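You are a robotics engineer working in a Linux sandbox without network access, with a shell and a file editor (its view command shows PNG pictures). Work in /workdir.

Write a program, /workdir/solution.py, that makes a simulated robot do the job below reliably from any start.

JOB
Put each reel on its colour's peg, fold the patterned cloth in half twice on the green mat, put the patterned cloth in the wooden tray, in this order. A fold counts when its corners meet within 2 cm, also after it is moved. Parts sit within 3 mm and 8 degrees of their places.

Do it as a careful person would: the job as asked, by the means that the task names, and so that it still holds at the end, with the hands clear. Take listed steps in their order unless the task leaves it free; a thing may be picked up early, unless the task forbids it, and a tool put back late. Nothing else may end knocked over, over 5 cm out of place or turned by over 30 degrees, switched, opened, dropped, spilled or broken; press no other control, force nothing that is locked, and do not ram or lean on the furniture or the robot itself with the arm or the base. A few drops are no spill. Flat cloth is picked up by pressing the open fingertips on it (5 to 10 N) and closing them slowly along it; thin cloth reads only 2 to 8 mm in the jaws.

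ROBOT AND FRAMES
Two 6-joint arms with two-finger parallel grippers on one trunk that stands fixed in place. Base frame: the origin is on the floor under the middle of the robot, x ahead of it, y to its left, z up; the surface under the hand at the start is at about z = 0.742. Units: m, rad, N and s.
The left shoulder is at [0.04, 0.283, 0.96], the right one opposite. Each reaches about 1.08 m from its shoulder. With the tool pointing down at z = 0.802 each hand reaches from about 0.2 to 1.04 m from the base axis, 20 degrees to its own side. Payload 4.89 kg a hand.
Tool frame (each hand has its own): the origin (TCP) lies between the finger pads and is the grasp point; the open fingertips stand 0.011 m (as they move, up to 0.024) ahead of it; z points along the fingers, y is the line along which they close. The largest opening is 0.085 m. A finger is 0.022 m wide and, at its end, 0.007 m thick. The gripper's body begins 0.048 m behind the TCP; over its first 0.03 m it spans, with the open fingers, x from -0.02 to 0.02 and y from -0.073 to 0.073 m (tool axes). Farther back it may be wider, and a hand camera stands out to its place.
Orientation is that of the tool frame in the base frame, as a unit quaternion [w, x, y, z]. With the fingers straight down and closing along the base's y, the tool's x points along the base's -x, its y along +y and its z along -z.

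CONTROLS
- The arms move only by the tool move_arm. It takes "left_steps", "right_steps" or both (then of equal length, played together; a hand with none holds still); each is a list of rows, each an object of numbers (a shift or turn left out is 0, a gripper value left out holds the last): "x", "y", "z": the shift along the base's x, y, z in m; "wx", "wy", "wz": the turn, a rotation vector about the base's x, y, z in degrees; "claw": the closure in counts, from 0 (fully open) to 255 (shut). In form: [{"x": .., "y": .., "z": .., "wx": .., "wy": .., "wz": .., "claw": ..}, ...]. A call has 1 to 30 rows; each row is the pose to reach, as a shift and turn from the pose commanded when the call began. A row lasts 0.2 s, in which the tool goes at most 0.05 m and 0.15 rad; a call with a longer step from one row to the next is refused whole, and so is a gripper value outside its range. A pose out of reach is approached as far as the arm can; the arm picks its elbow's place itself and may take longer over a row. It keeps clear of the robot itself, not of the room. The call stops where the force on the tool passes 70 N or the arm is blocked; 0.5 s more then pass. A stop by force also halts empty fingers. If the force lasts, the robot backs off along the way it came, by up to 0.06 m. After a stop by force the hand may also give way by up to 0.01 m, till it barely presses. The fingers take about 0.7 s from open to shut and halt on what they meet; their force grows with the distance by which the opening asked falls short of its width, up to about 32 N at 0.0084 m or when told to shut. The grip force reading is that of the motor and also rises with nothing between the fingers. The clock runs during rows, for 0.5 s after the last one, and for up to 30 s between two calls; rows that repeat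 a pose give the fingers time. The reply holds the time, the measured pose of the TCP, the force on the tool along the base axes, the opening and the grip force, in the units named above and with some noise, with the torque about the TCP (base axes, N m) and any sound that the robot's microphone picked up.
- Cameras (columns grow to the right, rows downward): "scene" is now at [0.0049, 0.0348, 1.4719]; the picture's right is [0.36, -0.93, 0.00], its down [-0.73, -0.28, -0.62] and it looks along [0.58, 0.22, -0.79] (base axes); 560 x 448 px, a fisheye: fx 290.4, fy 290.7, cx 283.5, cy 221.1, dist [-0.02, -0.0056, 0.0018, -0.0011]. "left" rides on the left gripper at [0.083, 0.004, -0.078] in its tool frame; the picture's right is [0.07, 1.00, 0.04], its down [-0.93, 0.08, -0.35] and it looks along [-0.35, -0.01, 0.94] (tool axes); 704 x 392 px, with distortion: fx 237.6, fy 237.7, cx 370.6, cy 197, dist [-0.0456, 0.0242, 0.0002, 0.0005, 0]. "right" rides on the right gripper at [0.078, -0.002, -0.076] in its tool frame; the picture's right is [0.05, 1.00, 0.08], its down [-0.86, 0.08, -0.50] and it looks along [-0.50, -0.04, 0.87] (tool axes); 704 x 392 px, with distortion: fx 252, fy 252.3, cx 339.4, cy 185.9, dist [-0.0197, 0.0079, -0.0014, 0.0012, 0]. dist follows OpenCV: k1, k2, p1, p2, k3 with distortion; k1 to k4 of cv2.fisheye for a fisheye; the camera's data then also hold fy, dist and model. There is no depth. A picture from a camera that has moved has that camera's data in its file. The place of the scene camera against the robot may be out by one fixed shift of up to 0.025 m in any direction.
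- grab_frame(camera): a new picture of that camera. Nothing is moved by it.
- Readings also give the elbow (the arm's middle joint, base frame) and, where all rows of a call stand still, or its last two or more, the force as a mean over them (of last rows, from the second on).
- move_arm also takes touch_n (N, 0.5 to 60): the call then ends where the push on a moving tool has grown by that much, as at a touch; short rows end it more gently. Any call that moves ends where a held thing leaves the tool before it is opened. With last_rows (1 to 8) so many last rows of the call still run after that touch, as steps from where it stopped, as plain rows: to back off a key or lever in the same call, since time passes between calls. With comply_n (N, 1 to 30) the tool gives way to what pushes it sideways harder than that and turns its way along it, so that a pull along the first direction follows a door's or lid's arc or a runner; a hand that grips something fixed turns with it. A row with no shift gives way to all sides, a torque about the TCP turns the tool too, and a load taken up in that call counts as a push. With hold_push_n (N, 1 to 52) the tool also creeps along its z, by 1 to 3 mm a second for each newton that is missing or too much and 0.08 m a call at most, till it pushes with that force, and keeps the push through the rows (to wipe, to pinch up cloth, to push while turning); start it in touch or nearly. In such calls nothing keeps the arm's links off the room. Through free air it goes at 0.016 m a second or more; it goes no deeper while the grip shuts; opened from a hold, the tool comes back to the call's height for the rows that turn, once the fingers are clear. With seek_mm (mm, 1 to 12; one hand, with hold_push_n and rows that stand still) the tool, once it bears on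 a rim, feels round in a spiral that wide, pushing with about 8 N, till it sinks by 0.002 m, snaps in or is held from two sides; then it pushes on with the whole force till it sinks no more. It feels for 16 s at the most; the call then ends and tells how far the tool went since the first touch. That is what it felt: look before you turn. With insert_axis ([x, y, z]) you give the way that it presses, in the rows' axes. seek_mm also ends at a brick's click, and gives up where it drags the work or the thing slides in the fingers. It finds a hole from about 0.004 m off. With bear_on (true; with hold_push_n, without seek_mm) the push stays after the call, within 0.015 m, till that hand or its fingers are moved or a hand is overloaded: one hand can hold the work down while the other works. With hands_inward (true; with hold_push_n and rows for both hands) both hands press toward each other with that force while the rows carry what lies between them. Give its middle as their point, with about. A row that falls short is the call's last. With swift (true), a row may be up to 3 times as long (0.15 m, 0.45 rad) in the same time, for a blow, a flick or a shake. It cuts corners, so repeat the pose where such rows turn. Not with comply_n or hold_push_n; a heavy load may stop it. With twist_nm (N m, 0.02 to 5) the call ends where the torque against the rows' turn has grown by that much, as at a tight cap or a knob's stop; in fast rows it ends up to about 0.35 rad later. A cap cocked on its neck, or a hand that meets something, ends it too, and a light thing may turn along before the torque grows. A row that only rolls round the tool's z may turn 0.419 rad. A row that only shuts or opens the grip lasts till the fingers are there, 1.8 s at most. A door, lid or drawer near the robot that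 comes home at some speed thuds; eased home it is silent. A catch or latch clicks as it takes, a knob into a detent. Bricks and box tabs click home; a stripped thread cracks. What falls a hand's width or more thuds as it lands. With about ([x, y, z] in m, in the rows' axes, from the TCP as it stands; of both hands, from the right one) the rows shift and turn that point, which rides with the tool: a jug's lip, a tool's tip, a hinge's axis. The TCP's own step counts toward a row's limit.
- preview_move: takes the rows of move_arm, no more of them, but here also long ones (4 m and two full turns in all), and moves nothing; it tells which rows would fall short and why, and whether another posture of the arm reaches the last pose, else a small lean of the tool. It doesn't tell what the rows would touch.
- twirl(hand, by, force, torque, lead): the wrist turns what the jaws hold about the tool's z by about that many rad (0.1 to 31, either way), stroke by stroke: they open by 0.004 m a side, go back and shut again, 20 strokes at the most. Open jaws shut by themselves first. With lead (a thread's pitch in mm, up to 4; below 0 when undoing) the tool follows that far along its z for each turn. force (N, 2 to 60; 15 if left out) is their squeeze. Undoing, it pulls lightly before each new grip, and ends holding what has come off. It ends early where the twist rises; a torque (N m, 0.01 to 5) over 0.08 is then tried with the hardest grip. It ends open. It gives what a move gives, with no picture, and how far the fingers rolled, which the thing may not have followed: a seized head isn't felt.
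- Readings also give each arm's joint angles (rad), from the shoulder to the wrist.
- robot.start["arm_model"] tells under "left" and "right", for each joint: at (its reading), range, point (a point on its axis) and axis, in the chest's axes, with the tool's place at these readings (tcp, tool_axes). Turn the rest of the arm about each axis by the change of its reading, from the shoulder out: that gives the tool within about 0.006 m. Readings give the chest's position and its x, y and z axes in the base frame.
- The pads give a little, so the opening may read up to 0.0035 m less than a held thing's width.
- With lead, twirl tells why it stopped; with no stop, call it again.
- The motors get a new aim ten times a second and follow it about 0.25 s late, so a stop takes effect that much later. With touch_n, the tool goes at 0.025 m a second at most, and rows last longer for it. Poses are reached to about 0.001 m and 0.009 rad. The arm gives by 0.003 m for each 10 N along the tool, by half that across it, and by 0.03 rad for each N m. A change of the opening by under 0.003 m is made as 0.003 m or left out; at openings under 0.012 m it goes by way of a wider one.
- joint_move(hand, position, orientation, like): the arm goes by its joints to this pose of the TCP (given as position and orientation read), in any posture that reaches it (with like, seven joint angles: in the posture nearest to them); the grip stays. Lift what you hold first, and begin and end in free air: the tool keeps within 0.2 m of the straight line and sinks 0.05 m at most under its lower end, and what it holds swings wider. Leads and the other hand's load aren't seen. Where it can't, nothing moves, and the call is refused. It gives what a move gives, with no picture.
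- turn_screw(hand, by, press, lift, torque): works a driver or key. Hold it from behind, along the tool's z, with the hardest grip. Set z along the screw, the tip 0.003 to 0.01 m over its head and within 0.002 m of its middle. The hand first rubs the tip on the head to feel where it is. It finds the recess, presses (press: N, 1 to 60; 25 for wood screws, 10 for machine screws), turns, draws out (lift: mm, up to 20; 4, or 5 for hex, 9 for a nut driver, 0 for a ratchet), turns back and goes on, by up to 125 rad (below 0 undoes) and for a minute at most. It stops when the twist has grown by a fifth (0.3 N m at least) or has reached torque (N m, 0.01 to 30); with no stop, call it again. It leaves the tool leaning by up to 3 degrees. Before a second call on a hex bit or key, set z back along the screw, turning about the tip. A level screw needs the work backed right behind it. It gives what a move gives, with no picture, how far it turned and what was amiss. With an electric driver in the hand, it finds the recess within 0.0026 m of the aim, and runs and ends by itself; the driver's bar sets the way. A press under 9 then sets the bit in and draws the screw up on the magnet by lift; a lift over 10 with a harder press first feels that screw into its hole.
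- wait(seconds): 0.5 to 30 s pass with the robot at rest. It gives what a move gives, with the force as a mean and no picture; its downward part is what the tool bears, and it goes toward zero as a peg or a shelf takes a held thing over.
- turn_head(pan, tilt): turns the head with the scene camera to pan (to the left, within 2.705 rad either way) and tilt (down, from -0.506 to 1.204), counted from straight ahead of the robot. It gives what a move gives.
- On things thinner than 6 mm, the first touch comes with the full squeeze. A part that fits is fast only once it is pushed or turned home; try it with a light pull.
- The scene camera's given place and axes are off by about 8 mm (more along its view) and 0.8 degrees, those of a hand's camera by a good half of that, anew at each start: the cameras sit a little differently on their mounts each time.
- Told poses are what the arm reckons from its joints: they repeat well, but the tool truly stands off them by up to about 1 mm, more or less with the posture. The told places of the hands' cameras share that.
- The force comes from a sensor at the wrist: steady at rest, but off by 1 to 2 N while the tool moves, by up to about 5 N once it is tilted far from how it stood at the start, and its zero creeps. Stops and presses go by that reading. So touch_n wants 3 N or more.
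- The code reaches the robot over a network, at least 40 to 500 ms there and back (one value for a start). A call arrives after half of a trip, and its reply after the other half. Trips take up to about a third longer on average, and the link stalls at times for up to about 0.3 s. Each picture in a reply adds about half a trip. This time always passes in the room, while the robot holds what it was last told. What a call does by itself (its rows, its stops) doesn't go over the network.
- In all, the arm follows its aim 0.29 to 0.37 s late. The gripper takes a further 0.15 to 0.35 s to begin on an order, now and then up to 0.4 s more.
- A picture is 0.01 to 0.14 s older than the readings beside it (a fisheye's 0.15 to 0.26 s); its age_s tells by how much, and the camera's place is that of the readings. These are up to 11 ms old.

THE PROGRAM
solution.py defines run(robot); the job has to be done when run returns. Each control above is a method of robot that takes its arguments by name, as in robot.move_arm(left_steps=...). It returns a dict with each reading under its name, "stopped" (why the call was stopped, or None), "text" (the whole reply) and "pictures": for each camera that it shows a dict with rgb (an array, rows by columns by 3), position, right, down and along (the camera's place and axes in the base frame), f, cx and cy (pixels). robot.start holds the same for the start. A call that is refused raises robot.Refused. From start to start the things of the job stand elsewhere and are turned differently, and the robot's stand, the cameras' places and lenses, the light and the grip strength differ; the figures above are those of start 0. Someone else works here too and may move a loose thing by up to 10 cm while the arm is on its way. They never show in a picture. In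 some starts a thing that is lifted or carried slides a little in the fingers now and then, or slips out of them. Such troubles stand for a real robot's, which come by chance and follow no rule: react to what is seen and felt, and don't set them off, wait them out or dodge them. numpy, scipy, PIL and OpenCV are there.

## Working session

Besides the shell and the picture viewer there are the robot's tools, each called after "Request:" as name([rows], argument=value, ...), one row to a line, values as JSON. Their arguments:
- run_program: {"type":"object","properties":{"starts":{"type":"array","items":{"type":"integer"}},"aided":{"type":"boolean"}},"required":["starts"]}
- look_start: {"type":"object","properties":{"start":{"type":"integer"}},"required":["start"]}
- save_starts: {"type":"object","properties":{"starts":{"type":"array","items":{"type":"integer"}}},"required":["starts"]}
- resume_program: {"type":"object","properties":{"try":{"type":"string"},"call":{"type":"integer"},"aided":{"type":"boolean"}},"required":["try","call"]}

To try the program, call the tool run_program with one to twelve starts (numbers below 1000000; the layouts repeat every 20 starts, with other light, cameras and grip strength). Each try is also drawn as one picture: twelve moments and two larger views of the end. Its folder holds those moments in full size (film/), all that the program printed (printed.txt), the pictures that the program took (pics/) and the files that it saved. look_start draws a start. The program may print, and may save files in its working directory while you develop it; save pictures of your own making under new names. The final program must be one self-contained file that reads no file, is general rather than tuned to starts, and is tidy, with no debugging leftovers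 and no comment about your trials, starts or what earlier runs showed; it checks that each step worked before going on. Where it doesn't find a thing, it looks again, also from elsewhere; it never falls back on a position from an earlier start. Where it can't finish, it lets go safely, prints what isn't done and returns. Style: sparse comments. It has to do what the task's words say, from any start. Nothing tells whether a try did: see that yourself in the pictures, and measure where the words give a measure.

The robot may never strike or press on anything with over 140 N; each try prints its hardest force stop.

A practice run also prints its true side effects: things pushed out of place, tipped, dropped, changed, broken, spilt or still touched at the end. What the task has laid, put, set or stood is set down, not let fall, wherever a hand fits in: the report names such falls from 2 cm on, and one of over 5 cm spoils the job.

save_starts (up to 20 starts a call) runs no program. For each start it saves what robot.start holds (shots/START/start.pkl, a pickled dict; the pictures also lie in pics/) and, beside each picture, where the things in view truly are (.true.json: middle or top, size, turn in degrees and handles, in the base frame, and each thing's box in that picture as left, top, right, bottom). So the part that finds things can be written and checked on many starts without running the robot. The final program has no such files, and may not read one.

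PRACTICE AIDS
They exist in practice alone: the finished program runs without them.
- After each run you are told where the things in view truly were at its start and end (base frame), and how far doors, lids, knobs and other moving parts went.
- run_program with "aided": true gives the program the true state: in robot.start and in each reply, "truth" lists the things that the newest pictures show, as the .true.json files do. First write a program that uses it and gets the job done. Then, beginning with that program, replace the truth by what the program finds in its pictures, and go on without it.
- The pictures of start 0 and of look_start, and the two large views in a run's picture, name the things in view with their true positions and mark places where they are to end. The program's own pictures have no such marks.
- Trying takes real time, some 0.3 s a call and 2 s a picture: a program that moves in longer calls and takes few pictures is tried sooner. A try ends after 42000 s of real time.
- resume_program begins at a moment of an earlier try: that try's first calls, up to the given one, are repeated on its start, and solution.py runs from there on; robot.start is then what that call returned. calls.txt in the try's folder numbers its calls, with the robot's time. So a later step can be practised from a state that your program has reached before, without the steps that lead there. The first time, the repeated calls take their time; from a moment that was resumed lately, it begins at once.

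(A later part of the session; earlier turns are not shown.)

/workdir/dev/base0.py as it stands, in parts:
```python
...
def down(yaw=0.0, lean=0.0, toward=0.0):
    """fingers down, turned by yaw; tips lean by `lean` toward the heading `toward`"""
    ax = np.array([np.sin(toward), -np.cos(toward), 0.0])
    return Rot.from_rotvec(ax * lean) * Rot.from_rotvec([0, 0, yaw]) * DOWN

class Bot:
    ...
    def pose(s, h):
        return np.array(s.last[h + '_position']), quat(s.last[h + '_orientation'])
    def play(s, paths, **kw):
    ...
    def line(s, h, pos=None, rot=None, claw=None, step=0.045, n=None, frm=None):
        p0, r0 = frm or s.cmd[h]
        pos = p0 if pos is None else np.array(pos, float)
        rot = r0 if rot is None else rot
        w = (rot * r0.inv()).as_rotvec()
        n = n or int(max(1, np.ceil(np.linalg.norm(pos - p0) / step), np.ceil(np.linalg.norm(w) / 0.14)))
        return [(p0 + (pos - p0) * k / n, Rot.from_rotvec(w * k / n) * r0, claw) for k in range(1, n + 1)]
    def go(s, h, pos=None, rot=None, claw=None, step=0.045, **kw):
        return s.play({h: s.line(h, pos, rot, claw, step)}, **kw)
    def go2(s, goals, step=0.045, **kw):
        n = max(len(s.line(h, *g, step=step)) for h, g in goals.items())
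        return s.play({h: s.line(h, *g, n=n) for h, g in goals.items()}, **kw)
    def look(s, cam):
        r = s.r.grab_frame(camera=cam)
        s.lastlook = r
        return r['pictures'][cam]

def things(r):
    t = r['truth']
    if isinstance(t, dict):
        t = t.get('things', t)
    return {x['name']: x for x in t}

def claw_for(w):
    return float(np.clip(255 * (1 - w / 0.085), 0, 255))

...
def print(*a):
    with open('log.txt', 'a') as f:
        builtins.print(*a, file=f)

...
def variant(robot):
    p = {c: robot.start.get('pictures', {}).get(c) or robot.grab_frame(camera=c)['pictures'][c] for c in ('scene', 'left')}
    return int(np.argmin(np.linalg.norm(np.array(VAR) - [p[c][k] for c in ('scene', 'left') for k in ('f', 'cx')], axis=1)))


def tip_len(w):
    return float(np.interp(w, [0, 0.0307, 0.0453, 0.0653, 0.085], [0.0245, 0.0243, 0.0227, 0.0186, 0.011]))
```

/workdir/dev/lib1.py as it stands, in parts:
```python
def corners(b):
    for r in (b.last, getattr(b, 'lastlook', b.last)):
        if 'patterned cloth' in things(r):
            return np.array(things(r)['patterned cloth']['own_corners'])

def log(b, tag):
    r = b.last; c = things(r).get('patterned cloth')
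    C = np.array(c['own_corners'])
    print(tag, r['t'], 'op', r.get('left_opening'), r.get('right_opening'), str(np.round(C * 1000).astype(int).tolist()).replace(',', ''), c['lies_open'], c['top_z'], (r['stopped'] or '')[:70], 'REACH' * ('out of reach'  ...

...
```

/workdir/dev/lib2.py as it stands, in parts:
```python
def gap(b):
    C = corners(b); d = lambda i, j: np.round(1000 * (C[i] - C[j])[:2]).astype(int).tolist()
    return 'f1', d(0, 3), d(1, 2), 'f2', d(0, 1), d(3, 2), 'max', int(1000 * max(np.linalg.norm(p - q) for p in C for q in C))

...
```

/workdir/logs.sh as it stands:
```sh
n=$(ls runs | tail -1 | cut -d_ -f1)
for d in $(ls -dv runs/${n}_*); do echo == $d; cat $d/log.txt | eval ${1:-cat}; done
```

```bash
cd /workdir && bash logs.sh "grep -vE '^pinch [0-9.]+ op [0-9.]+ 0.0(1|09)'"
```

```text
== runs/014_start11
pinch 34.1 op 0.0016 0.0016 [[796 -165 742] [813 194 742] [520 209 742] [503 -150 742]] 0.84 0.771  
ready 38.7 op 0.0016 0.0016 [[827 -167 795] [846 191 796] [835 193 792] [808 -165 792]] 0.13 0.959  
lay 42.4 f1 [5, -1] [4, -1] f2 [-18, -359] [-19, -359] max 360 None
off 45.8 op 0.0852 0.0852 [[662 -159 743] [681 200 742] [678 201 742] [658 -158 742]] 0.51 0.753  
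f1 [4, -1] [3, -1] f2 [-19, -359] [-20, -359] max 360
pinch 72.0 op 0.0852 0.0019 [[666 -125 743] [679 170 742] [676 172 742] [662 -125 742]] 0.42 0.779  
ready 76.5 op 0.0852 0.0019 [[634 192 777] [656 237 786] [659 216 787] [641 217 780]] 0.1 0.958  
lay 80.2 f1 [15, -9] [-2, 2] f2 [2, -7] [-15, 4] max 17 None
off 83.5 op 0.0852 0.0852 [[676 70 742] [676 75 743] [675 76 742] [660 79 742]] 0.24 0.764  
f1 [16, -9] [1, -1] f2 [0, -5] [-15, 3] max 18
pinch 92.0 op 0.0852 0.0019 [[677 45 742] [679 48 743] [677 52 742] [662 54 743]] 0.22 0.774  
lift 95.0 op 0.0852 0.0019 [[643 -3 805] [659 33 816] [644 8 808] [626 6 805]] 0.09 0.986  
ready 99.2 op 0.0852 0.0019 [[893 -290 757] [861 -279 763] [884 -296 756] [887 -308 755]] 0.06 0.942  
lay 102.3 op 0.0852 0.0019 [[821 -274 746] [803 -269 745] [815 -278 746] [816 -287 747]] 0.2 0.793  
off 105.7 op 0.0852 0.0848 [[819 -274 746] [803 -269 745] [815 -278 746] [816 -287 747]] 0.22 0.783  
f1 [3, 13] [-12, 9] f2 [16, -5] [1, -9] max 22
== runs/014_start31
pinch 43.0 op 0.0016 0.0016 [[796 -165 742] [811 195 742] [521 208 742] [503 -151 742]] 0.84 0.771  
ready 47.6 op 0.0016 0.0016 [[778 -165 790] [799 194 792] [786 194 786] [761 -162 786]] 0.12 0.954  
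lay 49.7 f1 [5, 0] [2, 0] f2 [-14, -360] [-17, -360] max 360 None
off 53.0 op 0.0852 0.0852 [[664 -159 742] [678 200 743] [679 200 742] [661 -160 742]] 0.51 0.75  
f1 [3, 1] [-1, 0] f2 [-14, -359] [-18, -360] max 360
pinch 88.1 op 0.0852 0.002 [[665 -127 742] [672 173 742] [673 173 742] [660 -129 742]] 0.42 0.788  
ready 92.6 op 0.0852 0.002 [[637 140 775] [666 197 784] [683 185 786] [651 173 774]] 0.11 0.955  
lay 94.7 f1 [12, -11] [-14, 7] f2 [3, -9] [-23, 9] max 24 None
off 98.0 op 0.0852 0.0852 [[673 70 742] [675 78 743] [685 72 742] [662 80 743]] 0.26 0.762  
f1 [11, -10] [-10, 6] f2 [-2, -8] [-23, 8] max 24
pinch 112.1 op 0.0852 0.002 [[667 48 742] [673 54 743] [679 52 742] [654 58 743]] 0.24 0.776  
lift 115.1 op 0.0852 0.002 [[640 -8 808] [659 41 816] [655 2 809] [632 1 807]] 0.1 0.982  
ready 119.3 op 0.0852 0.002 [[907 -297 761] [858 -290 756] [889 -287 754] [899 -310 757]] 0.08 0.936  
lay 122.4 op 0.0852 0.002 [[821 -284 746] [806 -272 745] [822 -278 745] [820 -294 747]] 0.21 0.793  
off 125.8 op 0.0852 0.0848 [[820 -283 746] [806 -272 745] [822 -278 745] [820 -293 746]] 0.22 0.792  
f1 [0, 10] [-16, 6] f2 [14, -11] [-2, -15] max 25
== runs/014_start51
pinch 24.3 op 0.002 0.002 [[794 -166 742] [812 193 742] [517 207 742] [504 -153 742]] 0.84 0.771  
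ready 29.2 op 0.002 0.002 [[642 -158 796] [670 200 796] [655 201 789] [638 -158 792]] 0.12 0.959  
lay 31.5 f1 [31, -3] [32, -3] f2 [-17, -359] [-16, -359] max 362 None
off 35.0 op 0.0853 0.0853 [[662 -161 742] [679 198 742] [648 202 742] [632 -158 742]] 0.51 0.753  
f1 [30, -3] [31, -4] f2 [-17, -359] [-16, -360] max 363
pinch 57.5 op 0.0853 0.0024 [[661 -131 742] [670 174 742] [640 175 742] [632 -127 742]] 0.42 0.786  
ready 62.4 op 0.0853 0.0024 [[626 51 770] [638 83 780] [618 99 782] [636 79 789]] 0.12 0.959  
lay 64.7 f1 [29, -1] [47, -7] f2 [17, -14] [35, -20] max 67 None
off 68.2 op 0.0853 0.0853 [[674 69 744] [657 82 743] [610 89 742] [645 70 749]] 0.26 0.764  
f1 [29, -1] [47, -7] f2 [17, -13] [35, -19] max 67
pinch 82.8 op 0.0853 0.002 [[675 40 749] [658 53 743] [612 62 742] [646 42 746]] 0.22 0.783  
lift 86.4 op 0.0853 0.002 [[627 -6 803] [649 44 818] [607 61 810] [623 28 816]] 0.1 0.991  
ready 91.3 op 0.0853 0.002 [[882 -289 755] [819 -299 758] [818 -328 758] [850 -297 767]] 0.08 0.94  
lay 94.6 op 0.0853 0.002 [[817 -271 745] [803 -319 753] [793 -334 765] [797 -301 745]] 0.2 0.787  
off 98.8 op 0.0853 0.0853 [[816 -270 745] [804 -319 751] [794 -335 763] [797 -301 745]] 0.21 0.783  
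f1 [19, 31] [10, 16] f2 [12, 49] [3, 34] max 70
== runs/014_start71
pinch 43.1 op 0.0015 0.0015 [[798 -165 742] [813 195 742] [520 209 742] [501 -150 742]] 0.85 0.772  
ready 47.5 op 0.0015 0.0015 [[842 -167 798] [845 192 795] [842 193 791] [820 -165 790]] 0.15 0.958  
lay 51.2 f1 [2, -2] [3, -1] f2 [-15, -360] [-14, -359] max 361 None
off 54.5 op 0.0852 0.0852 [[666 -160 743] [682 200 742] [679 201 742] [664 -158 742]] 0.51 0.754  
f1 [2, -2] [3, -1] f2 [-16, -360] [-15, -359] max 361
pinch 84.8 op 0.0852 0.002 [[671 -128 743] [685 168 742] [682 169 742] [667 -128 742]] 0.42 0.785  
ready 89.2 op 0.0852 0.002 [[667 223 782] [672 241 798] [681 228 793] [651 234 782]] 0.12 0.956  
lay 92.8 f1 [17, -7] [-8, 3] f2 [-8, 0] [-33, 10] max 34 None
off 96.1 op 0.0852 0.0852 [[674 72 742] [685 74 743] [690 70 742] [657 80 743]] 0.24 0.769  
f1 [17, -8] [-5, 4] f2 [-11, -2] [-33, 10] max 34
pinch 118.5 op 0.0852 0.002 [[668 50 743] [682 51 744] [684 49 744] [651 56 743]] 0.22 0.778  
lift 121.5 op 0.0852 0.002 [[659 8 817] [677 30 825] [679 26 820] [648 12 817]] 0.08 0.982  
ready 125.4 op 0.0852 0.002 [[900 -303 767] [881 -290 767] [882 -293 760] [886 -313 765]] 0.08 0.933  
lay 128.5 op 0.0852 0.002 [[807 -272 753] [795 -259 745] [811 -275 753] [805 -289 757]] 0.19 0.795  
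off 131.9 op 0.0852 0.0852 [[805 -269 750] [795 -258 745] [810 -274 752] [805 -288 754]] 0.2 0.799  
f1 [0, 19] [-15, 16] f2 [10, -11] [-5, -14] max 32
== runs/014_start91
pinch 28.4 op 0.002 0.002 [[797 -164 742] [811 195 742] [521 208 742] [505 -151 742]] 0.84 0.772  
ready 33.7 op 0.002 0.002 [[781 -164 789] [802 195 792] [791 195 786] [765 -162 787]] 0.12 0.953  
lay 36.0 f1 [8, 1] [0, 1] f2 [-14, -359] [-22, -359] max 360 None
off 39.6 op 0.0851 0.0851 [[664 -157 742] [680 201 743] [679 200 742] [658 -159 742]] 0.51 0.753  
f1 [6, 2] [1, 1] f2 [-16, -358] [-21, -359] max 360
pinch 62.1 op 0.0851 0.0024 [[671 -122 743] [682 165 743] [682 165 742] [664 -124 742]] 0.42 0.778  
ready 67.2 op 0.0851 0.002 [[681 151 789] [678 211 795] [674 196 792] [635 168 769]] 0.11 0.952  
lay 69.5 f1 [43, -29] [-1, 4] f2 [4, -7] [-40, 26] max 51 None
off 73.2 op 0.0851 0.0851 [[683 65 742] [680 72 743] [681 69 742] [640 94 742]] 0.25 0.772  
f1 [43, -29] [-1, 3] f2 [3, -7] [-41, 25] max 51
pinch 88.0 op 0.0851 0.0024 [[681 43 742] [678 49 743] [679 47 742] [637 71 742]] 0.23 0.778  
lift 91.7 op 0.0851 0.0024 [[664 0 819] [674 51 833] [678 23 830] [622 4 802]] 0.09 0.98  
ready 96.5 op 0.0851 0.0024 [[902 -283 773] [863 -281 775] [881 -272 781] [884 -323 752]] 0.08 0.938  
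lay 99.9 op 0.0851 0.0024 [[803 -260 750] [785 -257 746] [791 -254 746] [815 -310 769]] 0.2 0.807  
off 103.9 op 0.0851 0.0851 [[803 -257 747] [784 -254 745] [789 -249 746] [816 -308 761]] 0.21 0.8  
f1 [-13, 51] [-5, -5] f2 [19, -3] [27, -59] max 66
== runs/014_start111
pinch 45.0 op 0.0016 0.0016 [[796 -165 742] [812 195 742] [517 208 742] [503 -152 742]] 0.84 0.771  
ready 49.5 op 0.0016 0.0016 [[647 -157 795] [665 201 796] [660 200 787] [637 -158 791]] 0.12 0.956  
lay 51.6 f1 [37, 1] [26, 2] f2 [-15, -360] [-26, -359] max 364 None
off 55.0 op 0.0851 0.0851 [[664 -159 742] [679 201 742] [654 199 742] [628 -160 742]] 0.51 0.754  
f1 [36, 1] [25, 2] f2 [-15, -360] [-26, -359] max 364
pinch 94.3 op 0.0851 0.0019 [[668 -127 742] [669 173 742] [646 170 742] [633 -128 742]] 0.42 0.781  
ready 98.7 op 0.0851 0.0019 [[673 67 791] [649 82 788] [629 72 787] [616 68 783]] 0.09 0.957  
lay 100.8 f1 [52, -17] [26, 1] f2 [12, -14] [-14, 4] max 54 None
off 104.1 op 0.0851 0.0851 [[679 66 747] [668 79 743] [641 79 743] [627 83 743]] 0.25 0.765  
f1 [52, -17] [27, 0] f2 [11, -13] [-14, 4] max 54
pinch 122.0 op 0.0851 0.0019 [[676 44 750] [666 56 742] [639 56 744] [626 59 745]] 0.23 0.776  
lift 125.0 op 0.0851 0.0016 [[625 -19 805] [641 23 808] [605 58 784] [597 67 790]] 0.11 0.975  
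ready 129.2 op 0.0851 0.0019 [[916 -298 766] [866 -307 757] [808 -362 751] [785 -392 745]] 0.13 0.92  
lay 132.3 op 0.0851 0.0019 [[801 -287 745] [774 -316 769] [751 -371 745] [768 -407 745]] 0.21 0.82  
off 135.8 op 0.0851 0.0851 [[801 -288 745] [776 -317 767] [751 -372 745] [767 -408 745]] 0.22 0.819  
f1 [34, 120] [25, 55] f2 [25, 29] [16, -36] max 124
```

```bash
cd /workdir && python3 - <<'E'
from PIL import Image
import glob
M=Image.new('RGB',(1760,960))
for j,s in enumerate([11,31,71]):
  fs=sorted(glob.glob(f'runs/014_start{s}/pics/*right.png'))[-4:]
  for k,f in enumerate(fs):
    im=Image.open(f).convert('RGB').crop((130,70,570,390))
    M.paste(im,(440*k,320*j))
M=M.point(lambda v:int(255*(v/255)**0.8))
M.save('/tmp/m.png')
E
```

```text
(no output)
```

View /tmp/m.png

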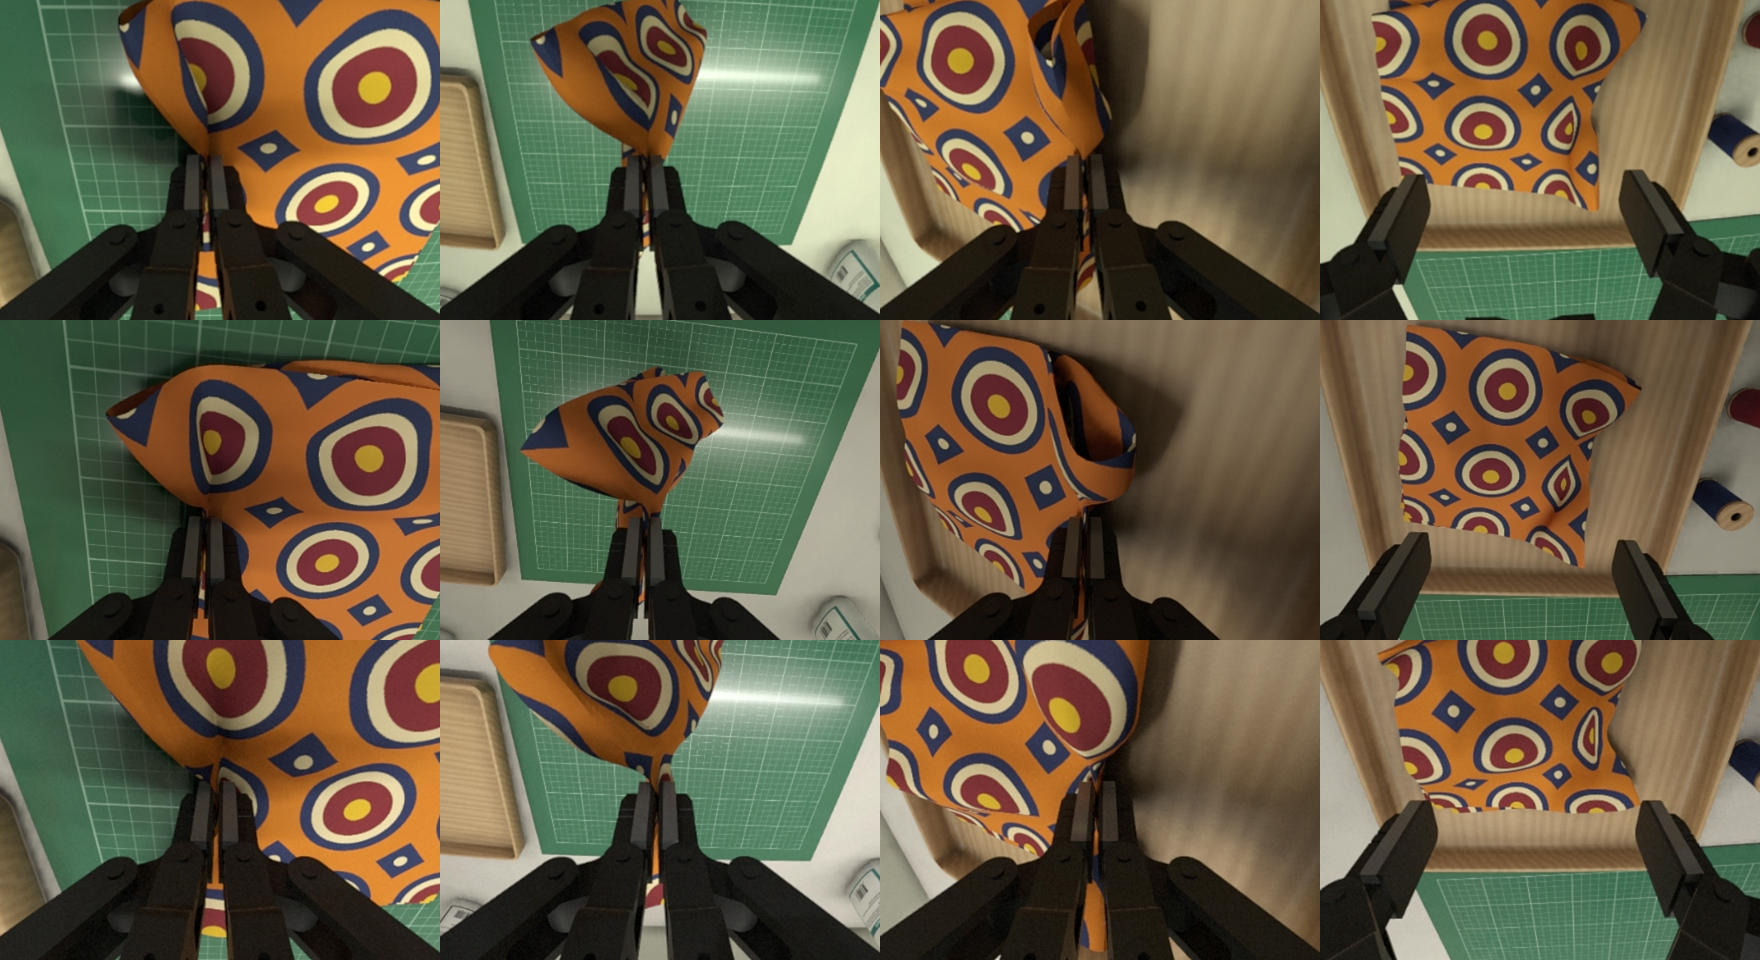

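```bash
cd /workdir && cat > dev/lib3.py <<'E'
TILT = dict(left=0, right=0)

def rot(Y, h, t, head):
    return down(Y[h], np.radians(t), head) * Rot.from_rotvec([0, -np.radians(TILT[h]), 0])

def path(b, P, Y, u, pts, tag, **kw):
    rows = {h: [] for h in P}; head = np.arctan2(u[1], u[0])
    frm = dict(b.cmd)
    for s, z, t, n, op in pts:
        G = {}
        for h in P:
            r = rot(Y, h, t, head)
            G[h] = (P[h] + u * s + Z * z + r.apply([0, 0, -0.0245]), r, None if op is None else claw_for(op))
        n = max([n or 1] + [len(b.line(h, *G[h], frm=frm[h], step=0.049 if n else 0.035)) for h in P])
        for h in P:
            rows[h] += b.line(h, *G[h], n=n, frm=frm[h]); frm[h] = rows[h][-1][:2]
    b.play(rows, **kw)
    if tag: log(b, tag)
    extra(b)

def extra(b):
    for l in b.last['text'].split('\n'):
        if not l.startswith(('t:', 'left_', 'right_', 'chest', 'head', 'left joints', 'right joints', 'stopped')): print('  |', l[:200])

def lay(b, E, Y, u, hang, t0=45, t1=45, zend=0.012):
    path(b, E, Y, u, [(0.29, hang + 0.05, t0, None, None)], 'ready')
    path(b, E, Y, u, [(0.27, hang + 0.035, t0, 1, None), (0.15, hang - 0.015, t0, 5, None), (0.09, hang - 0.06, t0 + (t1 - t0) * 0.3, 3, None), (0, zend, t1, 6, None)], None)

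def off(b, E, Y, u, t1=45, zend=0.012):
    c, s = np.cos(np.radians(t1)), np.sin(np.radians(t1))
    path(b, E, Y, u, [(0, zend + 0.004, t1, 3, 0.016), (-0.05 * s, zend + 0.004 + 0.05 * c, t1, 3, 0.016), (0, 0.1, 0, 7, 0.085)], 'off')
    print(*gap(b))

def pinch2(b, P, R, stages, push=6, cam=None):
    w = stages[0][0]
    at = lambda h, z: P[h] + Z * z - R[h].apply([0, 0, tip_len(w)])
    b.go2({h: (at(h, 0.08), R[h], claw_for(w)) for h in P}); extra(b)
    b.go2({h: (at(h, 0.012), R[h], claw_for(w)) for h in P}); extra(b)
    for h in P:
        b.go(h, at(h, -0.02), touch_n=3)
    for k, (w, e) in enumerate(stages):
        if k:
            up = {h: np.array([*at(h, 0)[:2], b.pose(h)[0][2] + 0.004]) for h in P}
            b.play({h: [(up[h] + Z * 0.002, R[h], None)] * 2 + [(up[h] + Z * 0.002, R[h], claw_for(w))] + [(up[h], R[h], None)] for h in P})
        n = int(np.ceil((w - e) / 0.0135))
        b.play({h: [(*b.cmd[h], None)] * 4 + [(*b.cmd[h], claw_for(x)) for x in list(np.linspace(w, e, n + 1)[1:]) + [0] * (4 * (e == 0))] for h in P}, hold_push_n=push)
        if cam: b.look(cam)
    log(b, 'pinch')
E
cat > dev/e13.py <<'E'

def run(robot):
    b = Bot(robot)
    k = variant(robot)
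    st = [(0.036, 0.012), (0.04, 0)]
    side = 0.032; hang = 0.148
    M = np.array(things(robot.start)['green mat']['top'])
    C = corners(b); c = C.mean(0)
    u = C[0] + C[1] - C[2] - C[3]; u /= np.linalg.norm(u); v = np.cross(Z, u)
    yaw = np.arctan2(u[1], u[0])
    Y = dict(left=yaw - np.pi / 2, right=yaw + np.pi / 2)
    P = dict(left=c + v * (0.18 - side), right=c - v * (0.18 - side))
    pinch2(b, P, {h: down(Y[h]) for h in P}, st)
    path(b, P, Y, u, [(0, 0.03, 0, 3, None), (0, hang + 0.05, 0, 6, None)], None)
    E = {h: P[h] - u * (0.13 if k < 2 else 0.06) for h in P}
    lay(b, E, Y, u, hang, 45 if k else 0); off(b, E, Y, u)
    C = corners(b); z = c[2]
    v = C[1] + C[2] - C[0] - C[3]; v[2] = 0; v /= np.linalg.norm(v); u = np.cross(v, Z); yaw = np.arctan2(u[1], u[0])
    c = C.mean(0) - u * 0.089; c[2] = z
    if k < 2:
        b.go('left', c + v * 0.35 + Z * 0.25, down(yaw - np.pi / 2))
        Y = dict(right=yaw); P = dict(right=c)
        pinch2(b, P, {h: down(Y[h]) for h in P}, st)
        path(b, P, Y, v, [(0, 0.03, 0, 3, None), (0, hang + 0.05, 0, 10, None)], 'lift')
        E = {h: P[h] - v * 0.13 for h in P}
        lay(b, E, Y, v, hang, [0, -25][k]); off(b, E, Y, v)
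    else:
        if k % 2 == 0:
            b.go('left', c + v * 0.35 + Z * 0.15, down(yaw - np.pi / 2))
            Q = dict(right=c); R = dict(right=down(yaw)); sg = 1
        else:
            Q = dict(right=c - v * 0.11, left=c + v * 0.11); R = dict(right=down(yaw + np.pi / 2), left=down(yaw - np.pi / 2)); sg = 1
        b.go2({h: (Q[h] + Z * 0.06, R[h], 0) for h in Q})
        b.go2({h: (Q[h] + Z * 0.025, R[h], 0) for h in Q})
        for h in Q: b.go(h, Q[h], touch_n=3)
        T = [Rot.from_rotvec(Z * a) for a in np.linspace(0, sg * np.pi / 2, 21)]
        b.play({h: [(c + t.apply(b.cmd[h][0] - c), t * R[h], None) for t in T[:1] * 2 + T] for h in Q}, hold_push_n=4); extra(b)
        b.go2({h: (b.cmd[h][0] + Z * 0.08, None, None) for h in Q}); log(b, 'turned'); print(*gap(b))
        if k % 2: b.play({h: [(c + t.inv().apply(b.cmd[h][0] - c), t.inv() * b.cmd[h][1], None) for t in T] for h in Q})
        C = corners(b)
        u = C[0] + C[3] - C[1] - C[2]; u[2] = 0; u /= np.linalg.norm(u); v = np.cross(Z, u); yaw = np.arctan2(u[1], u[0])
        c = C.mean(0) - v * 0.089; c[2] = z
        Y = dict(left=yaw - np.pi / 2, right=yaw + np.pi / 2)
        P = dict(left=c + v * 0.06, right=c - v * 0.06)
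        TILT.update(left=8 * (k > 3), right=8 * (k > 3))
        pinch2(b, P, {h: rot(Y, h, 0, 0) for h in P}, st)
        path(b, P, Y, u, [(0, 0.03, 0, 3, None), (0, hang + 0.05, 0, 6, None)], 'lift')
        E = {h: P[h] - u * 0.1 for h in P}
        lay(b, E, Y, u, hang, 30); off(b, E, Y, u)
        b.look('left')
    b.look('right')
E
cat dev/base0.py dev/lib1.py dev/lib2.py dev/lib3.py dev/e13.py > solution.py
```

```text
(no output)
```

Request:
run_program(starts=[11,31,51,71,91,111], aided=true)

```text
start 11: the program ran to its end; ended at 84 s after 23 calls; force stops 0; side effects: none; picture: runs/015_start11/film.png
truly, at the start (base frame, m): blue thread reel middle [0.537, -0.279, 0.761], turned 87.0 degrees; yellow thread reel middle [0.49, -0.426, 0.761], turned 171.0 degrees; red thread reel middle [0.517, -0.359, 0.761], turned -63.0 degrees; patterned cloth middle [0.656, 0.022, 0.743], its own corners [[0.828, -0.165, 0.742], [0.845, 0.191, 0.742], [0.485, 0.209, 0.742], [0.469, -0.15, 0.742]], 100% lying open; green mat top [0.664, 0.051, 0.742], turned 85.0 degrees; order tray top [0.7, -0.332, 0.745], turned -99.0 degrees; reel holder middle [0.437, -0.323, 0.761], turned -95.0 degrees; wooden tray middle [0.7, -0.332, 0.756], turned -99.0 degrees
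truly, at the end (base frame, m): blue thread reel middle [0.537, -0.279, 0.761], turned 87.0 degrees; yellow thread reel middle [0.49, -0.426, 0.761], turned 171.0 degrees; red thread reel middle [0.517, -0.359, 0.761], turned -63.0 degrees; patterned cloth middle [0.578, -0.046, 0.748], its own corners [[0.676, 0.027, 0.742], [0.654, 0.045, 0.743], [0.652, 0.049, 0.742], [0.654, 0.045, 0.742]], 26% lying open; green mat top [0.664, 0.051, 0.742], turned 85.0 degrees; order tray top [0.701, -0.333, 0.745], turned -99.0 degrees; reel holder middle [0.437, -0.323, 0.761], turned -95.0 degrees; teal t-shirt middle [0.693, 0.515, 0.766], its own corners (two of the hem, then the upper outer ends) [[0.71, 0.505, 0.741], [0.681, 0.566, 0.741], [0.663, 0.604, 0.745], [0.752, 0.436, 0.741]], the middle of its top edge [0.702, 0.629, 0.741], 24% lying open; wooden tray middle [0.701, -0.333, 0.756], turned -99.0 degrees; spray bottle middle [0.97, 0.375, 0.875], turned 170.0 degrees

start 31: the program ran to its end; ended at 93 s after 23 calls; force stops 0; side effects: none; picture: runs/015_start31/film.png
truly, at the start (base frame, m): blue thread reel middle [0.537, -0.279, 0.761], turned 87.0 degrees; yellow thread reel middle [0.49, -0.426, 0.761], turned 171.0 degrees; red thread reel middle [0.517, -0.359, 0.761], turned -63.0 degrees; patterned cloth middle [0.656, 0.022, 0.743], its own corners [[0.828, -0.165, 0.742], [0.845, 0.191, 0.742], [0.485, 0.209, 0.742], [0.469, -0.15, 0.742]], 100% lying open; green mat top [0.664, 0.051, 0.742], turned 85.0 degrees; order tray top [0.7, -0.332, 0.745], turned -99.0 degrees; reel holder middle [0.437, -0.323, 0.761], turned -95.0 degrees; wooden tray middle [0.7, -0.332, 0.756], turned -99.0 degrees
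truly, at the end (base frame, m): blue thread reel middle [0.537, -0.279, 0.761], turned 87.0 degrees; yellow thread reel middle [0.49, -0.426, 0.761], turned 171.0 degrees; red thread reel middle [0.517, -0.359, 0.761], turned -63.0 degrees; patterned cloth middle [0.569, -0.019, 0.754], its own corners [[0.691, -0.002, 0.754], [0.638, 0.041, 0.742], [0.584, 0.098, 0.742], [0.484, -0.011, 0.742]], 32% lying open; green mat top [0.664, 0.051, 0.742], turned 85.0 degrees; order tray top [0.702, -0.333, 0.745], turned -99.0 degrees; reel holder middle [0.437, -0.323, 0.761], turned -95.0 degrees; wooden tray middle [0.702, -0.333, 0.756], turned -99.0 degrees; teal t-shirt middle [0.693, 0.515, 0.766], its own corners (two of the hem, then the upper outer ends) [[0.71, 0.505, 0.741], [0.681, 0.566, 0.741], [0.663, 0.604, 0.745], [0.752, 0.436, 0.741]], the middle of its top edge [0.702, 0.629, 0.741], 24% lying open; spray bottle middle [0.97, 0.375, 0.875], turned 170.0 degrees

start 51: the program ran to its end; ended at 84 s after 30 calls; force stops 0; side effects: none; picture: runs/015_start51/film.png
truly, at the start (base frame, m): blue thread reel middle [0.537, -0.279, 0.761], turned 87.0 degrees; yellow thread reel middle [0.49, -0.426, 0.761], turned 171.0 degrees; red thread reel middle [0.517, -0.359, 0.761], turned -63.0 degrees; patterned cloth middle [0.656, 0.022, 0.743], its own corners [[0.828, -0.165, 0.742], [0.845, 0.191, 0.742], [0.485, 0.209, 0.742], [0.469, -0.15, 0.742]], 100% lying open; green mat top [0.664, 0.051, 0.742], turned 85.0 degrees; order tray top [0.7, -0.332, 0.745], turned -99.0 degrees; reel holder middle [0.437, -0.323, 0.761], turned -95.0 degrees; wooden tray middle [0.7, -0.332, 0.756], turned -99.0 degrees
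truly, at the end (base frame, m): blue thread reel middle [0.537, -0.279, 0.761], turned 87.0 degrees; yellow thread reel middle [0.49, -0.426, 0.761], turned 171.0 degrees; red thread reel middle [0.517, -0.359, 0.761], turned -63.0 degrees; patterned cloth middle [0.616, 0.015, 0.749], its own corners [[0.703, 0.101, 0.742], [0.686, 0.115, 0.742], [0.737, 0.04, 0.742], [0.737, 0.02, 0.742]], 27% lying open; green mat top [0.664, 0.051, 0.742], turned 85.0 degrees; order tray top [0.7, -0.332, 0.745], turned -99.0 degrees; reel holder middle [0.437, -0.323, 0.761], turned -95.0 degrees; wooden tray middle [0.7, -0.332, 0.756], turned -99.0 degrees

start 71: the program ran to its end; ended at 103 s after 31 calls; force stops 0; side effects: none; picture: runs/015_start71/film.png
truly, at the start (base frame, m): blue thread reel middle [0.537, -0.279, 0.761], turned 87.0 degrees; yellow thread reel middle [0.49, -0.426, 0.761], turned 171.0 degrees; red thread reel middle [0.517, -0.359, 0.761], turned -63.0 degrees; patterned cloth middle [0.656, 0.022, 0.743], its own corners [[0.828, -0.165, 0.742], [0.845, 0.191, 0.742], [0.485, 0.209, 0.742], [0.469, -0.15, 0.742]], 100% lying open; green mat top [0.664, 0.051, 0.742], turned 85.0 degrees; order tray top [0.7, -0.332, 0.745], turned -99.0 degrees; wooden tray middle [0.7, -0.332, 0.756], turned -99.0 degrees; reel holder middle [0.437, -0.323, 0.761], turned -95.0 degrees
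truly, at the end (base frame, m): blue thread reel middle [0.537, -0.279, 0.761], turned 87.0 degrees; yellow thread reel middle [0.49, -0.426, 0.761], turned 171.0 degrees; red thread reel middle [0.517, -0.359, 0.761], turned -63.0 degrees; patterned cloth middle [0.615, 0.019, 0.747], its own corners [[0.702, 0.103, 0.742], [0.693, 0.107, 0.742], [0.726, 0.071, 0.742], [0.726, 0.069, 0.743]], 27% lying open; green mat top [0.664, 0.051, 0.742], turned 85.0 degrees; order tray top [0.7, -0.332, 0.745], turned -99.0 degrees; reel holder middle [0.437, -0.323, 0.761], turned -95.0 degrees; wooden tray middle [0.7, -0.332, 0.756], turned -99.0 degrees

start 91: the program ran to its end; ended at 89 s after 30 calls; force stops 0; side effects: none; picture: runs/015_start91/film.png
truly, at the start (base frame, m): blue thread reel middle [0.537, -0.279, 0.761], turned 87.0 degrees; yellow thread reel middle [0.49, -0.426, 0.761], turned 171.0 degrees; red thread reel middle [0.517, -0.359, 0.761], turned -63.0 degrees; patterned cloth middle [0.656, 0.022, 0.743], its own corners [[0.828, -0.165, 0.742], [0.845, 0.191, 0.742], [0.485, 0.209, 0.742], [0.469, -0.15, 0.742]], 100% lying open; green mat top [0.664, 0.051, 0.742], turned 85.0 degrees; order tray top [0.7, -0.332, 0.745], turned -99.0 degrees; reel holder middle [0.437, -0.323, 0.761], turned -95.0 degrees; wooden tray middle [0.7, -0.332, 0.756], turned -99.0 degrees
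truly, at the end (base frame, m): blue thread reel middle [0.537, -0.279, 0.761], turned 87.0 degrees; yellow thread reel middle [0.49, -0.426, 0.761], turned 171.0 degrees; red thread reel middle [0.517, -0.359, 0.761], turned -63.0 degrees; patterned cloth middle [0.612, 0.029, 0.744], its own corners [[0.707, 0.108, 0.743], [0.695, 0.112, 0.742], [0.698, 0.112, 0.743], [0.708, 0.104, 0.743]], 26% lying open; green mat top [0.664, 0.051, 0.742], turned 85.0 degrees; order tray top [0.7, -0.332, 0.745], turned -99.0 degrees; reel holder middle [0.437, -0.323, 0.761], turned -95.0 degrees; wooden tray middle [0.7, -0.332, 0.756], turned -99.0 degrees

start 111: the program ran to its end; ended at 111 s after 31 calls; force stops 0; side effects: none; picture: runs/015_start111/film.png
truly, at the start (base frame, m): blue thread reel middle [0.537, -0.279, 0.761], turned 87.0 degrees; yellow thread reel middle [0.49, -0.426, 0.761], turned 171.0 degrees; red thread reel middle [0.517, -0.359, 0.761], turned -63.0 degrees; patterned cloth middle [0.656, 0.022, 0.743], its own corners [[0.828, -0.165, 0.742], [0.845, 0.191, 0.742], [0.485, 0.209, 0.742], [0.469, -0.15, 0.742]], 100% lying open; green mat top [0.664, 0.051, 0.742], turned 85.0 degrees; order tray top [0.7, -0.332, 0.745], turned -99.0 degrees; reel holder middle [0.437, -0.323, 0.761], turned -95.0 degrees; wooden tray middle [0.7, -0.332, 0.756], turned -99.0 degrees
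truly, at the end (base frame, m): blue thread reel middle [0.537, -0.279, 0.761], turned 87.0 degrees; yellow thread reel middle [0.49, -0.426, 0.761], turned 171.0 degrees; red thread reel middle [0.517, -0.359, 0.761], turned -63.0 degrees; patterned cloth middle [0.617, 0.019, 0.749], its own corners [[0.701, 0.108, 0.742], [0.706, 0.096, 0.742], [0.72, 0.083, 0.742], [0.724, 0.067, 0.747]], 26% lying open; green mat top [0.664, 0.051, 0.742], turned 85.0 degrees; order tray top [0.7, -0.332, 0.745], turned -99.0 degrees; reel holder middle [0.437, -0.323, 0.761], turned -95.0 degrees; wooden tray middle [0.7, -0.332, 0.756], turned -99.0 degrees
```

```bash
cd /workdir && bash logs.sh "tail -n +4"
```

```text
== runs/015_start11
f1 [2, -1] [2, -2] f2 [-15, -359] [-15, -360] max 361
pinch 71.7 op 0.0852 0.0019 [[666 -124 743] [667 174 742] [667 175 742] [663 -124 742]] 0.42 0.786  
lift 75.0 op 0.0852 0.0019 [[671 -13 797] [657 43 787] [653 28 780] [652 -4 785]] 0.08 0.97  
ready 76.6 op 0.0852 0.0019 [[681 157 797] [664 224 790] [656 196 779] [660 168 783]] 0.09 0.967  
off 83.7 op 0.0852 0.0852 [[676 27 742] [654 45 743] [652 49 742] [654 45 742]] 0.26 0.764  
f1 [22, -18] [2, -4] f2 [22, -18] [2, -4] max 32
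== runs/015_start31
f1 [7, 1] [1, 0] f2 [-15, -359] [-21, -360] max 360
pinch 79.9 op 0.0852 0.0016 [[669 -124 743] [679 169 743] [679 169 742] [661 -127 742]] 0.42 0.785  
lift 83.2 op 0.0852 0.0016 [[666 4 792] [656 46 785] [609 107 742] [537 -40 742]] 0.15 0.967  
ready 85.2 op 0.0852 0.0016 [[668 127 797] [651 173 779] [576 175 742] [492 112 742]] 0.17 0.964  REACH
  | right hand out of reach, approached as far as the arm can: row 5 (row 5: joint 3 at its end (1 is at the shoulder); short by 0.01 m and 0.035 rad)
off 92.6 op 0.0852 0.0852 [[691 -2 754] [638 41 742] [584 98 742] [484 -11 742]] 0.32 0.79  
f1 [207, 9] [54, -57] f2 [53, -43] [-100, -109] max 207
== runs/015_start51
f1 [-2, -2] [2, -3] f2 [-21, -359] [-17, -360] max 362
turned 47.1 op 0.0853 0.0853 [[835 98 742] [477 124 742] [474 123 742] [834 99 742]] 0.5 0.75  
f1 [1, -1] [3, 1] f2 [358, -26] [360, -24] max 361
pinch 70.5 op 0.0016 0.002 [[805 102 743] [513 126 742] [510 125 742] [803 102 742]] 0.41 0.761  
lift 73.2 op 0.0016 0.002 [[661 111 788] [633 115 791] [645 86 764] [666 80 765]] 0.07 0.954  
ready 75.4 op 0.0016 0.002 [[853 94 790] [824 102 789] [851 41 749] [866 24 751]] 0.09 0.949  
off 82.9 op 0.0853 0.0853 [[703 101 742] [686 115 742] [737 40 742] [737 20 742]] 0.27 0.782  
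f1 [-34, 81] [-51, 75] f2 [17, -14] [0, -20] max 107
== runs/015_start71
f1 [1, -1] [1, -1] f2 [-19, -360] [-19, -360] max 361
turned 53.5 op 0.0852 0.0848 [[836 99 743] [477 120 742] [476 120 742] [836 99 742]] 0.51 0.751  
f1 [0, 0] [1, 0] f2 [359, -21] [360, -21] max 360
pinch 91.3 op 0.0015 0.002 [[804 104 743] [507 115 743] [506 116 742] [803 103 742]] 0.42 0.771  
lift 93.8 op 0.0015 0.002 [[685 107 793] [643 104 790] [650 73 763] [662 64 764]] 0.09 0.967  
ready 95.9 op 0.0015 0.002 [[869 93 796] [831 96 790] [838 60 762] [847 52 763]] 0.08 0.963  
off 102.9 op 0.0852 0.0852 [[702 103 742] [693 107 742] [726 71 742] [726 69 743]] 0.27 0.768  
f1 [-24, 34] [-33, 36] f2 [9, -4] [0, -2] max 50
== runs/015_start91
f1 [3, 0] [-1, -1] f2 [-14, -359] [-18, -360] max 360
turned 51.5 op 0.0847 0.0847 [[838 100 742] [480 123 743] [479 124 742] [839 98 742]] 0.51 0.749  
f1 [-1, 2] [1, -1] f2 [358, -23] [360, -26] max 360
pinch 75.5 op 0.002 0.0024 [[809 100 743] [517 126 743] [517 127 742] [807 99 742]] 0.43 0.773  
lift 78.3 op 0.002 0.0024 [[686 115 793] [634 120 800] [646 117 793] [679 111 790]] 0.07 0.965  
ready 80.5 op 0.002 0.0024 [[886 100 797] [849 105 796] [863 103 793] [883 93 793]] 0.08 0.961  
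off 88.1 op 0.0851 0.0851 [[707 108 743] [695 112 742] [698 112 743] [708 104 743]] 0.26 0.758  
f1 [-1, 4] [-3, 0] f2 [12, -4] [10, -8] max 15
== runs/015_start111
f1 [4, 1] [-2, 1] f2 [-17, -359] [-23, -359] max 360
turned 61.9 op 0.0851 0.0851 [[837 103 742] [478 120 742] [479 123 742] [838 100 742]] 0.51 0.75  
f1 [-1, 3] [-1, -3] f2 [359, -17] [359, -23] max 360
pinch 99.6 op 0.0016 0.0019 [[801 111 743] [510 119 743] [513 124 742] [798 110 742]] 0.41 0.771  
lift 102.1 op 0.0016 0.0019 [[688 112 796] [646 108 789] [652 97 777] [677 91 782]] 0.08 0.966  
ready 104.2 op 0.0016 0.0019 [[878 102 801] [843 97 786] [847 83 773] [877 66 777]] 0.09 0.961  
off 111.3 op 0.0848 0.0851 [[701 108 742] [706 96 742] [720 83 742] [724 67 747]] 0.26 0.788  
f1 [-23, 41] [-14, 13] f2 [-5, 12] [4, -16] max 47
```

```bash
cd /workdir && cat > dev/lib4.py <<'E'

def fold1_turn(b, robot, sg=1):
    st = [(0.036, 0.012), (0.04, 0)]
    side = 0.032; hang = 0.148
    C = corners(b); c = C.mean(0)
    u = C[0] + C[1] - C[2] - C[3]; u /= np.linalg.norm(u); v = np.cross(Z, u)
    yaw = np.arctan2(u[1], u[0])
    Y = dict(left=yaw - np.pi / 2, right=yaw + np.pi / 2)
    P = dict(left=c + v * (0.18 - side), right=c - v * (0.18 - side))
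    pinch2(b, P, {h: down(Y[h]) for h in P}, st)
    path(b, P, Y, u, [(0, 0.03, 0, 3, None), (0, hang + 0.05, 0, 6, None)], None)
    E = {h: P[h] - u * 0.06 for h in P}
    lay(b, E, Y, u, hang, 30); off(b, E, Y, u)
    C = corners(b); z = c[2]
    v = C[1] + C[2] - C[0] - C[3]; v[2] = 0; v /= np.linalg.norm(v); u = np.cross(v, Z); yaw = np.arctan2(u[1], u[0])
    c = C.mean(0) - u * 0.089; c[2] = z
    b.go('left', c + v * 0.35 + Z * 0.15, down(yaw - np.pi / 2))
    Q = dict(right=c); R = dict(right=down(yaw + (sg < 0) * np.pi / 2))
    b.go2({h: (Q[h] + Z * 0.06, R[h], 0) for h in Q})
    b.go2({h: (Q[h] + Z * 0.025, R[h], 0) for h in Q})
    for h in Q: b.go(h, Q[h], touch_n=3)
    T = [Rot.from_rotvec(Z * a) for a in np.linspace(0, sg * np.pi / 2, 17)]
    b.play({h: [(c + t.apply(b.cmd[h][0] - c), t * R[h], None) for t in T[:1] * 2 + T] for h in Q}, hold_push_n=4); extra(b)
    b.go2({h: (b.cmd[h][0] + Z * 0.08, None, None) for h in Q}); print(*gap(b))
    C = corners(b)
    u = sg * (C[0] + C[3] - C[1] - C[2]); u[2] = 0; u /= np.linalg.norm(u); v = np.cross(Z, u); yaw = np.arctan2(u[1], u[0])
    c = C.mean(0) - sg * v * 0.089; c[2] = z
    return c, u, v, yaw
E
cat > dev/e14.py <<'E'

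def run(robot):
    b = Bot(robot)
    k = variant(robot)
    c, u, v, yaw = fold1_turn(b, robot)
    st, push, dl, dr = [
      ([(0.036, 0.012), (0.04, 0.012), (0.03, 0)], 6, 0.06, 0.06),
      ([(0.036, 0.012), (0.04, 0.012), (0.02, 0)], 2.5, 0.06, 0.06),
      ([(0.036, 0.012), (0.04, 0.012), (0.016, 0)], 6, 0.06, 0.06),
      ([(0.044, 0.02), (0.05, 0.02), (0.04, 0)], 4, 0.06, 0.06),
      ([(0.036, 0.012), (0.05, 0.02), (0.04, 0)], 4, 0.07, 0.045),
      ([(0.04, 0.02), (0.06, 0.03), (0.04, 0)], 4, 0.07, 0.045),
    ][k]
    hang = 0.18 - sum(a - e for a, e in st) / 2
    Y = dict(left=yaw - np.pi / 2, right=yaw + np.pi / 2)
    P = dict(left=c + v * dl, right=c - v * dr)
    pinch2(b, P, {h: rot(Y, h, 0, 0) for h in P}, st, push, cam='left')
    path(b, P, Y, u, [(0, 0.03, 0, 3, None), (0, hang + 0.05, 0, 6, None)], 'lift')
    b.look('left')
    E = {h: P[h] - u * 0.1 for h in P}
    lay(b, E, Y, u, hang, 30); off(b, E, Y, u)
    b.look('left')
E
cat dev/base0.py dev/lib[1234].py dev/e14.py > solution.py
cat > crop.py <<'E'
import sys, glob
from PIL import Image
# crop.py cam n x0 y0 x1 y1 scale [starts]
cam, n = sys.argv[1], int(sys.argv[2]); box = tuple(map(int, sys.argv[3:7])); sc = float(sys.argv[7])
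run = sorted(glob.glob('runs/*'))[-1].split('_')[0]
ds = [f'{run}_start{s}' for s in sys.argv[8:]] or sorted(glob.glob(run + '_*'), key=lambda d: int(d.split('start')[1].split('_')[0]))
w, h = int((box[2] - box[0]) * sc), int((box[3] - box[1]) * sc)
M = Image.new('RGB', (w * len(ds), h * n))
for j, d in enumerate(ds):
    for k, f in enumerate(sorted(glob.glob(f'{d}/pics/*{cam}.png'))[-n:]):
        M.paste(Image.open(f).convert('RGB').crop(box).resize((w, h), Image.LANCZOS), (w * j, h * k))
M.point(lambda v: int(255 * (v / 255) ** 0.75)).save('/tmp/m.png')
E
```

```text
(no output)
```

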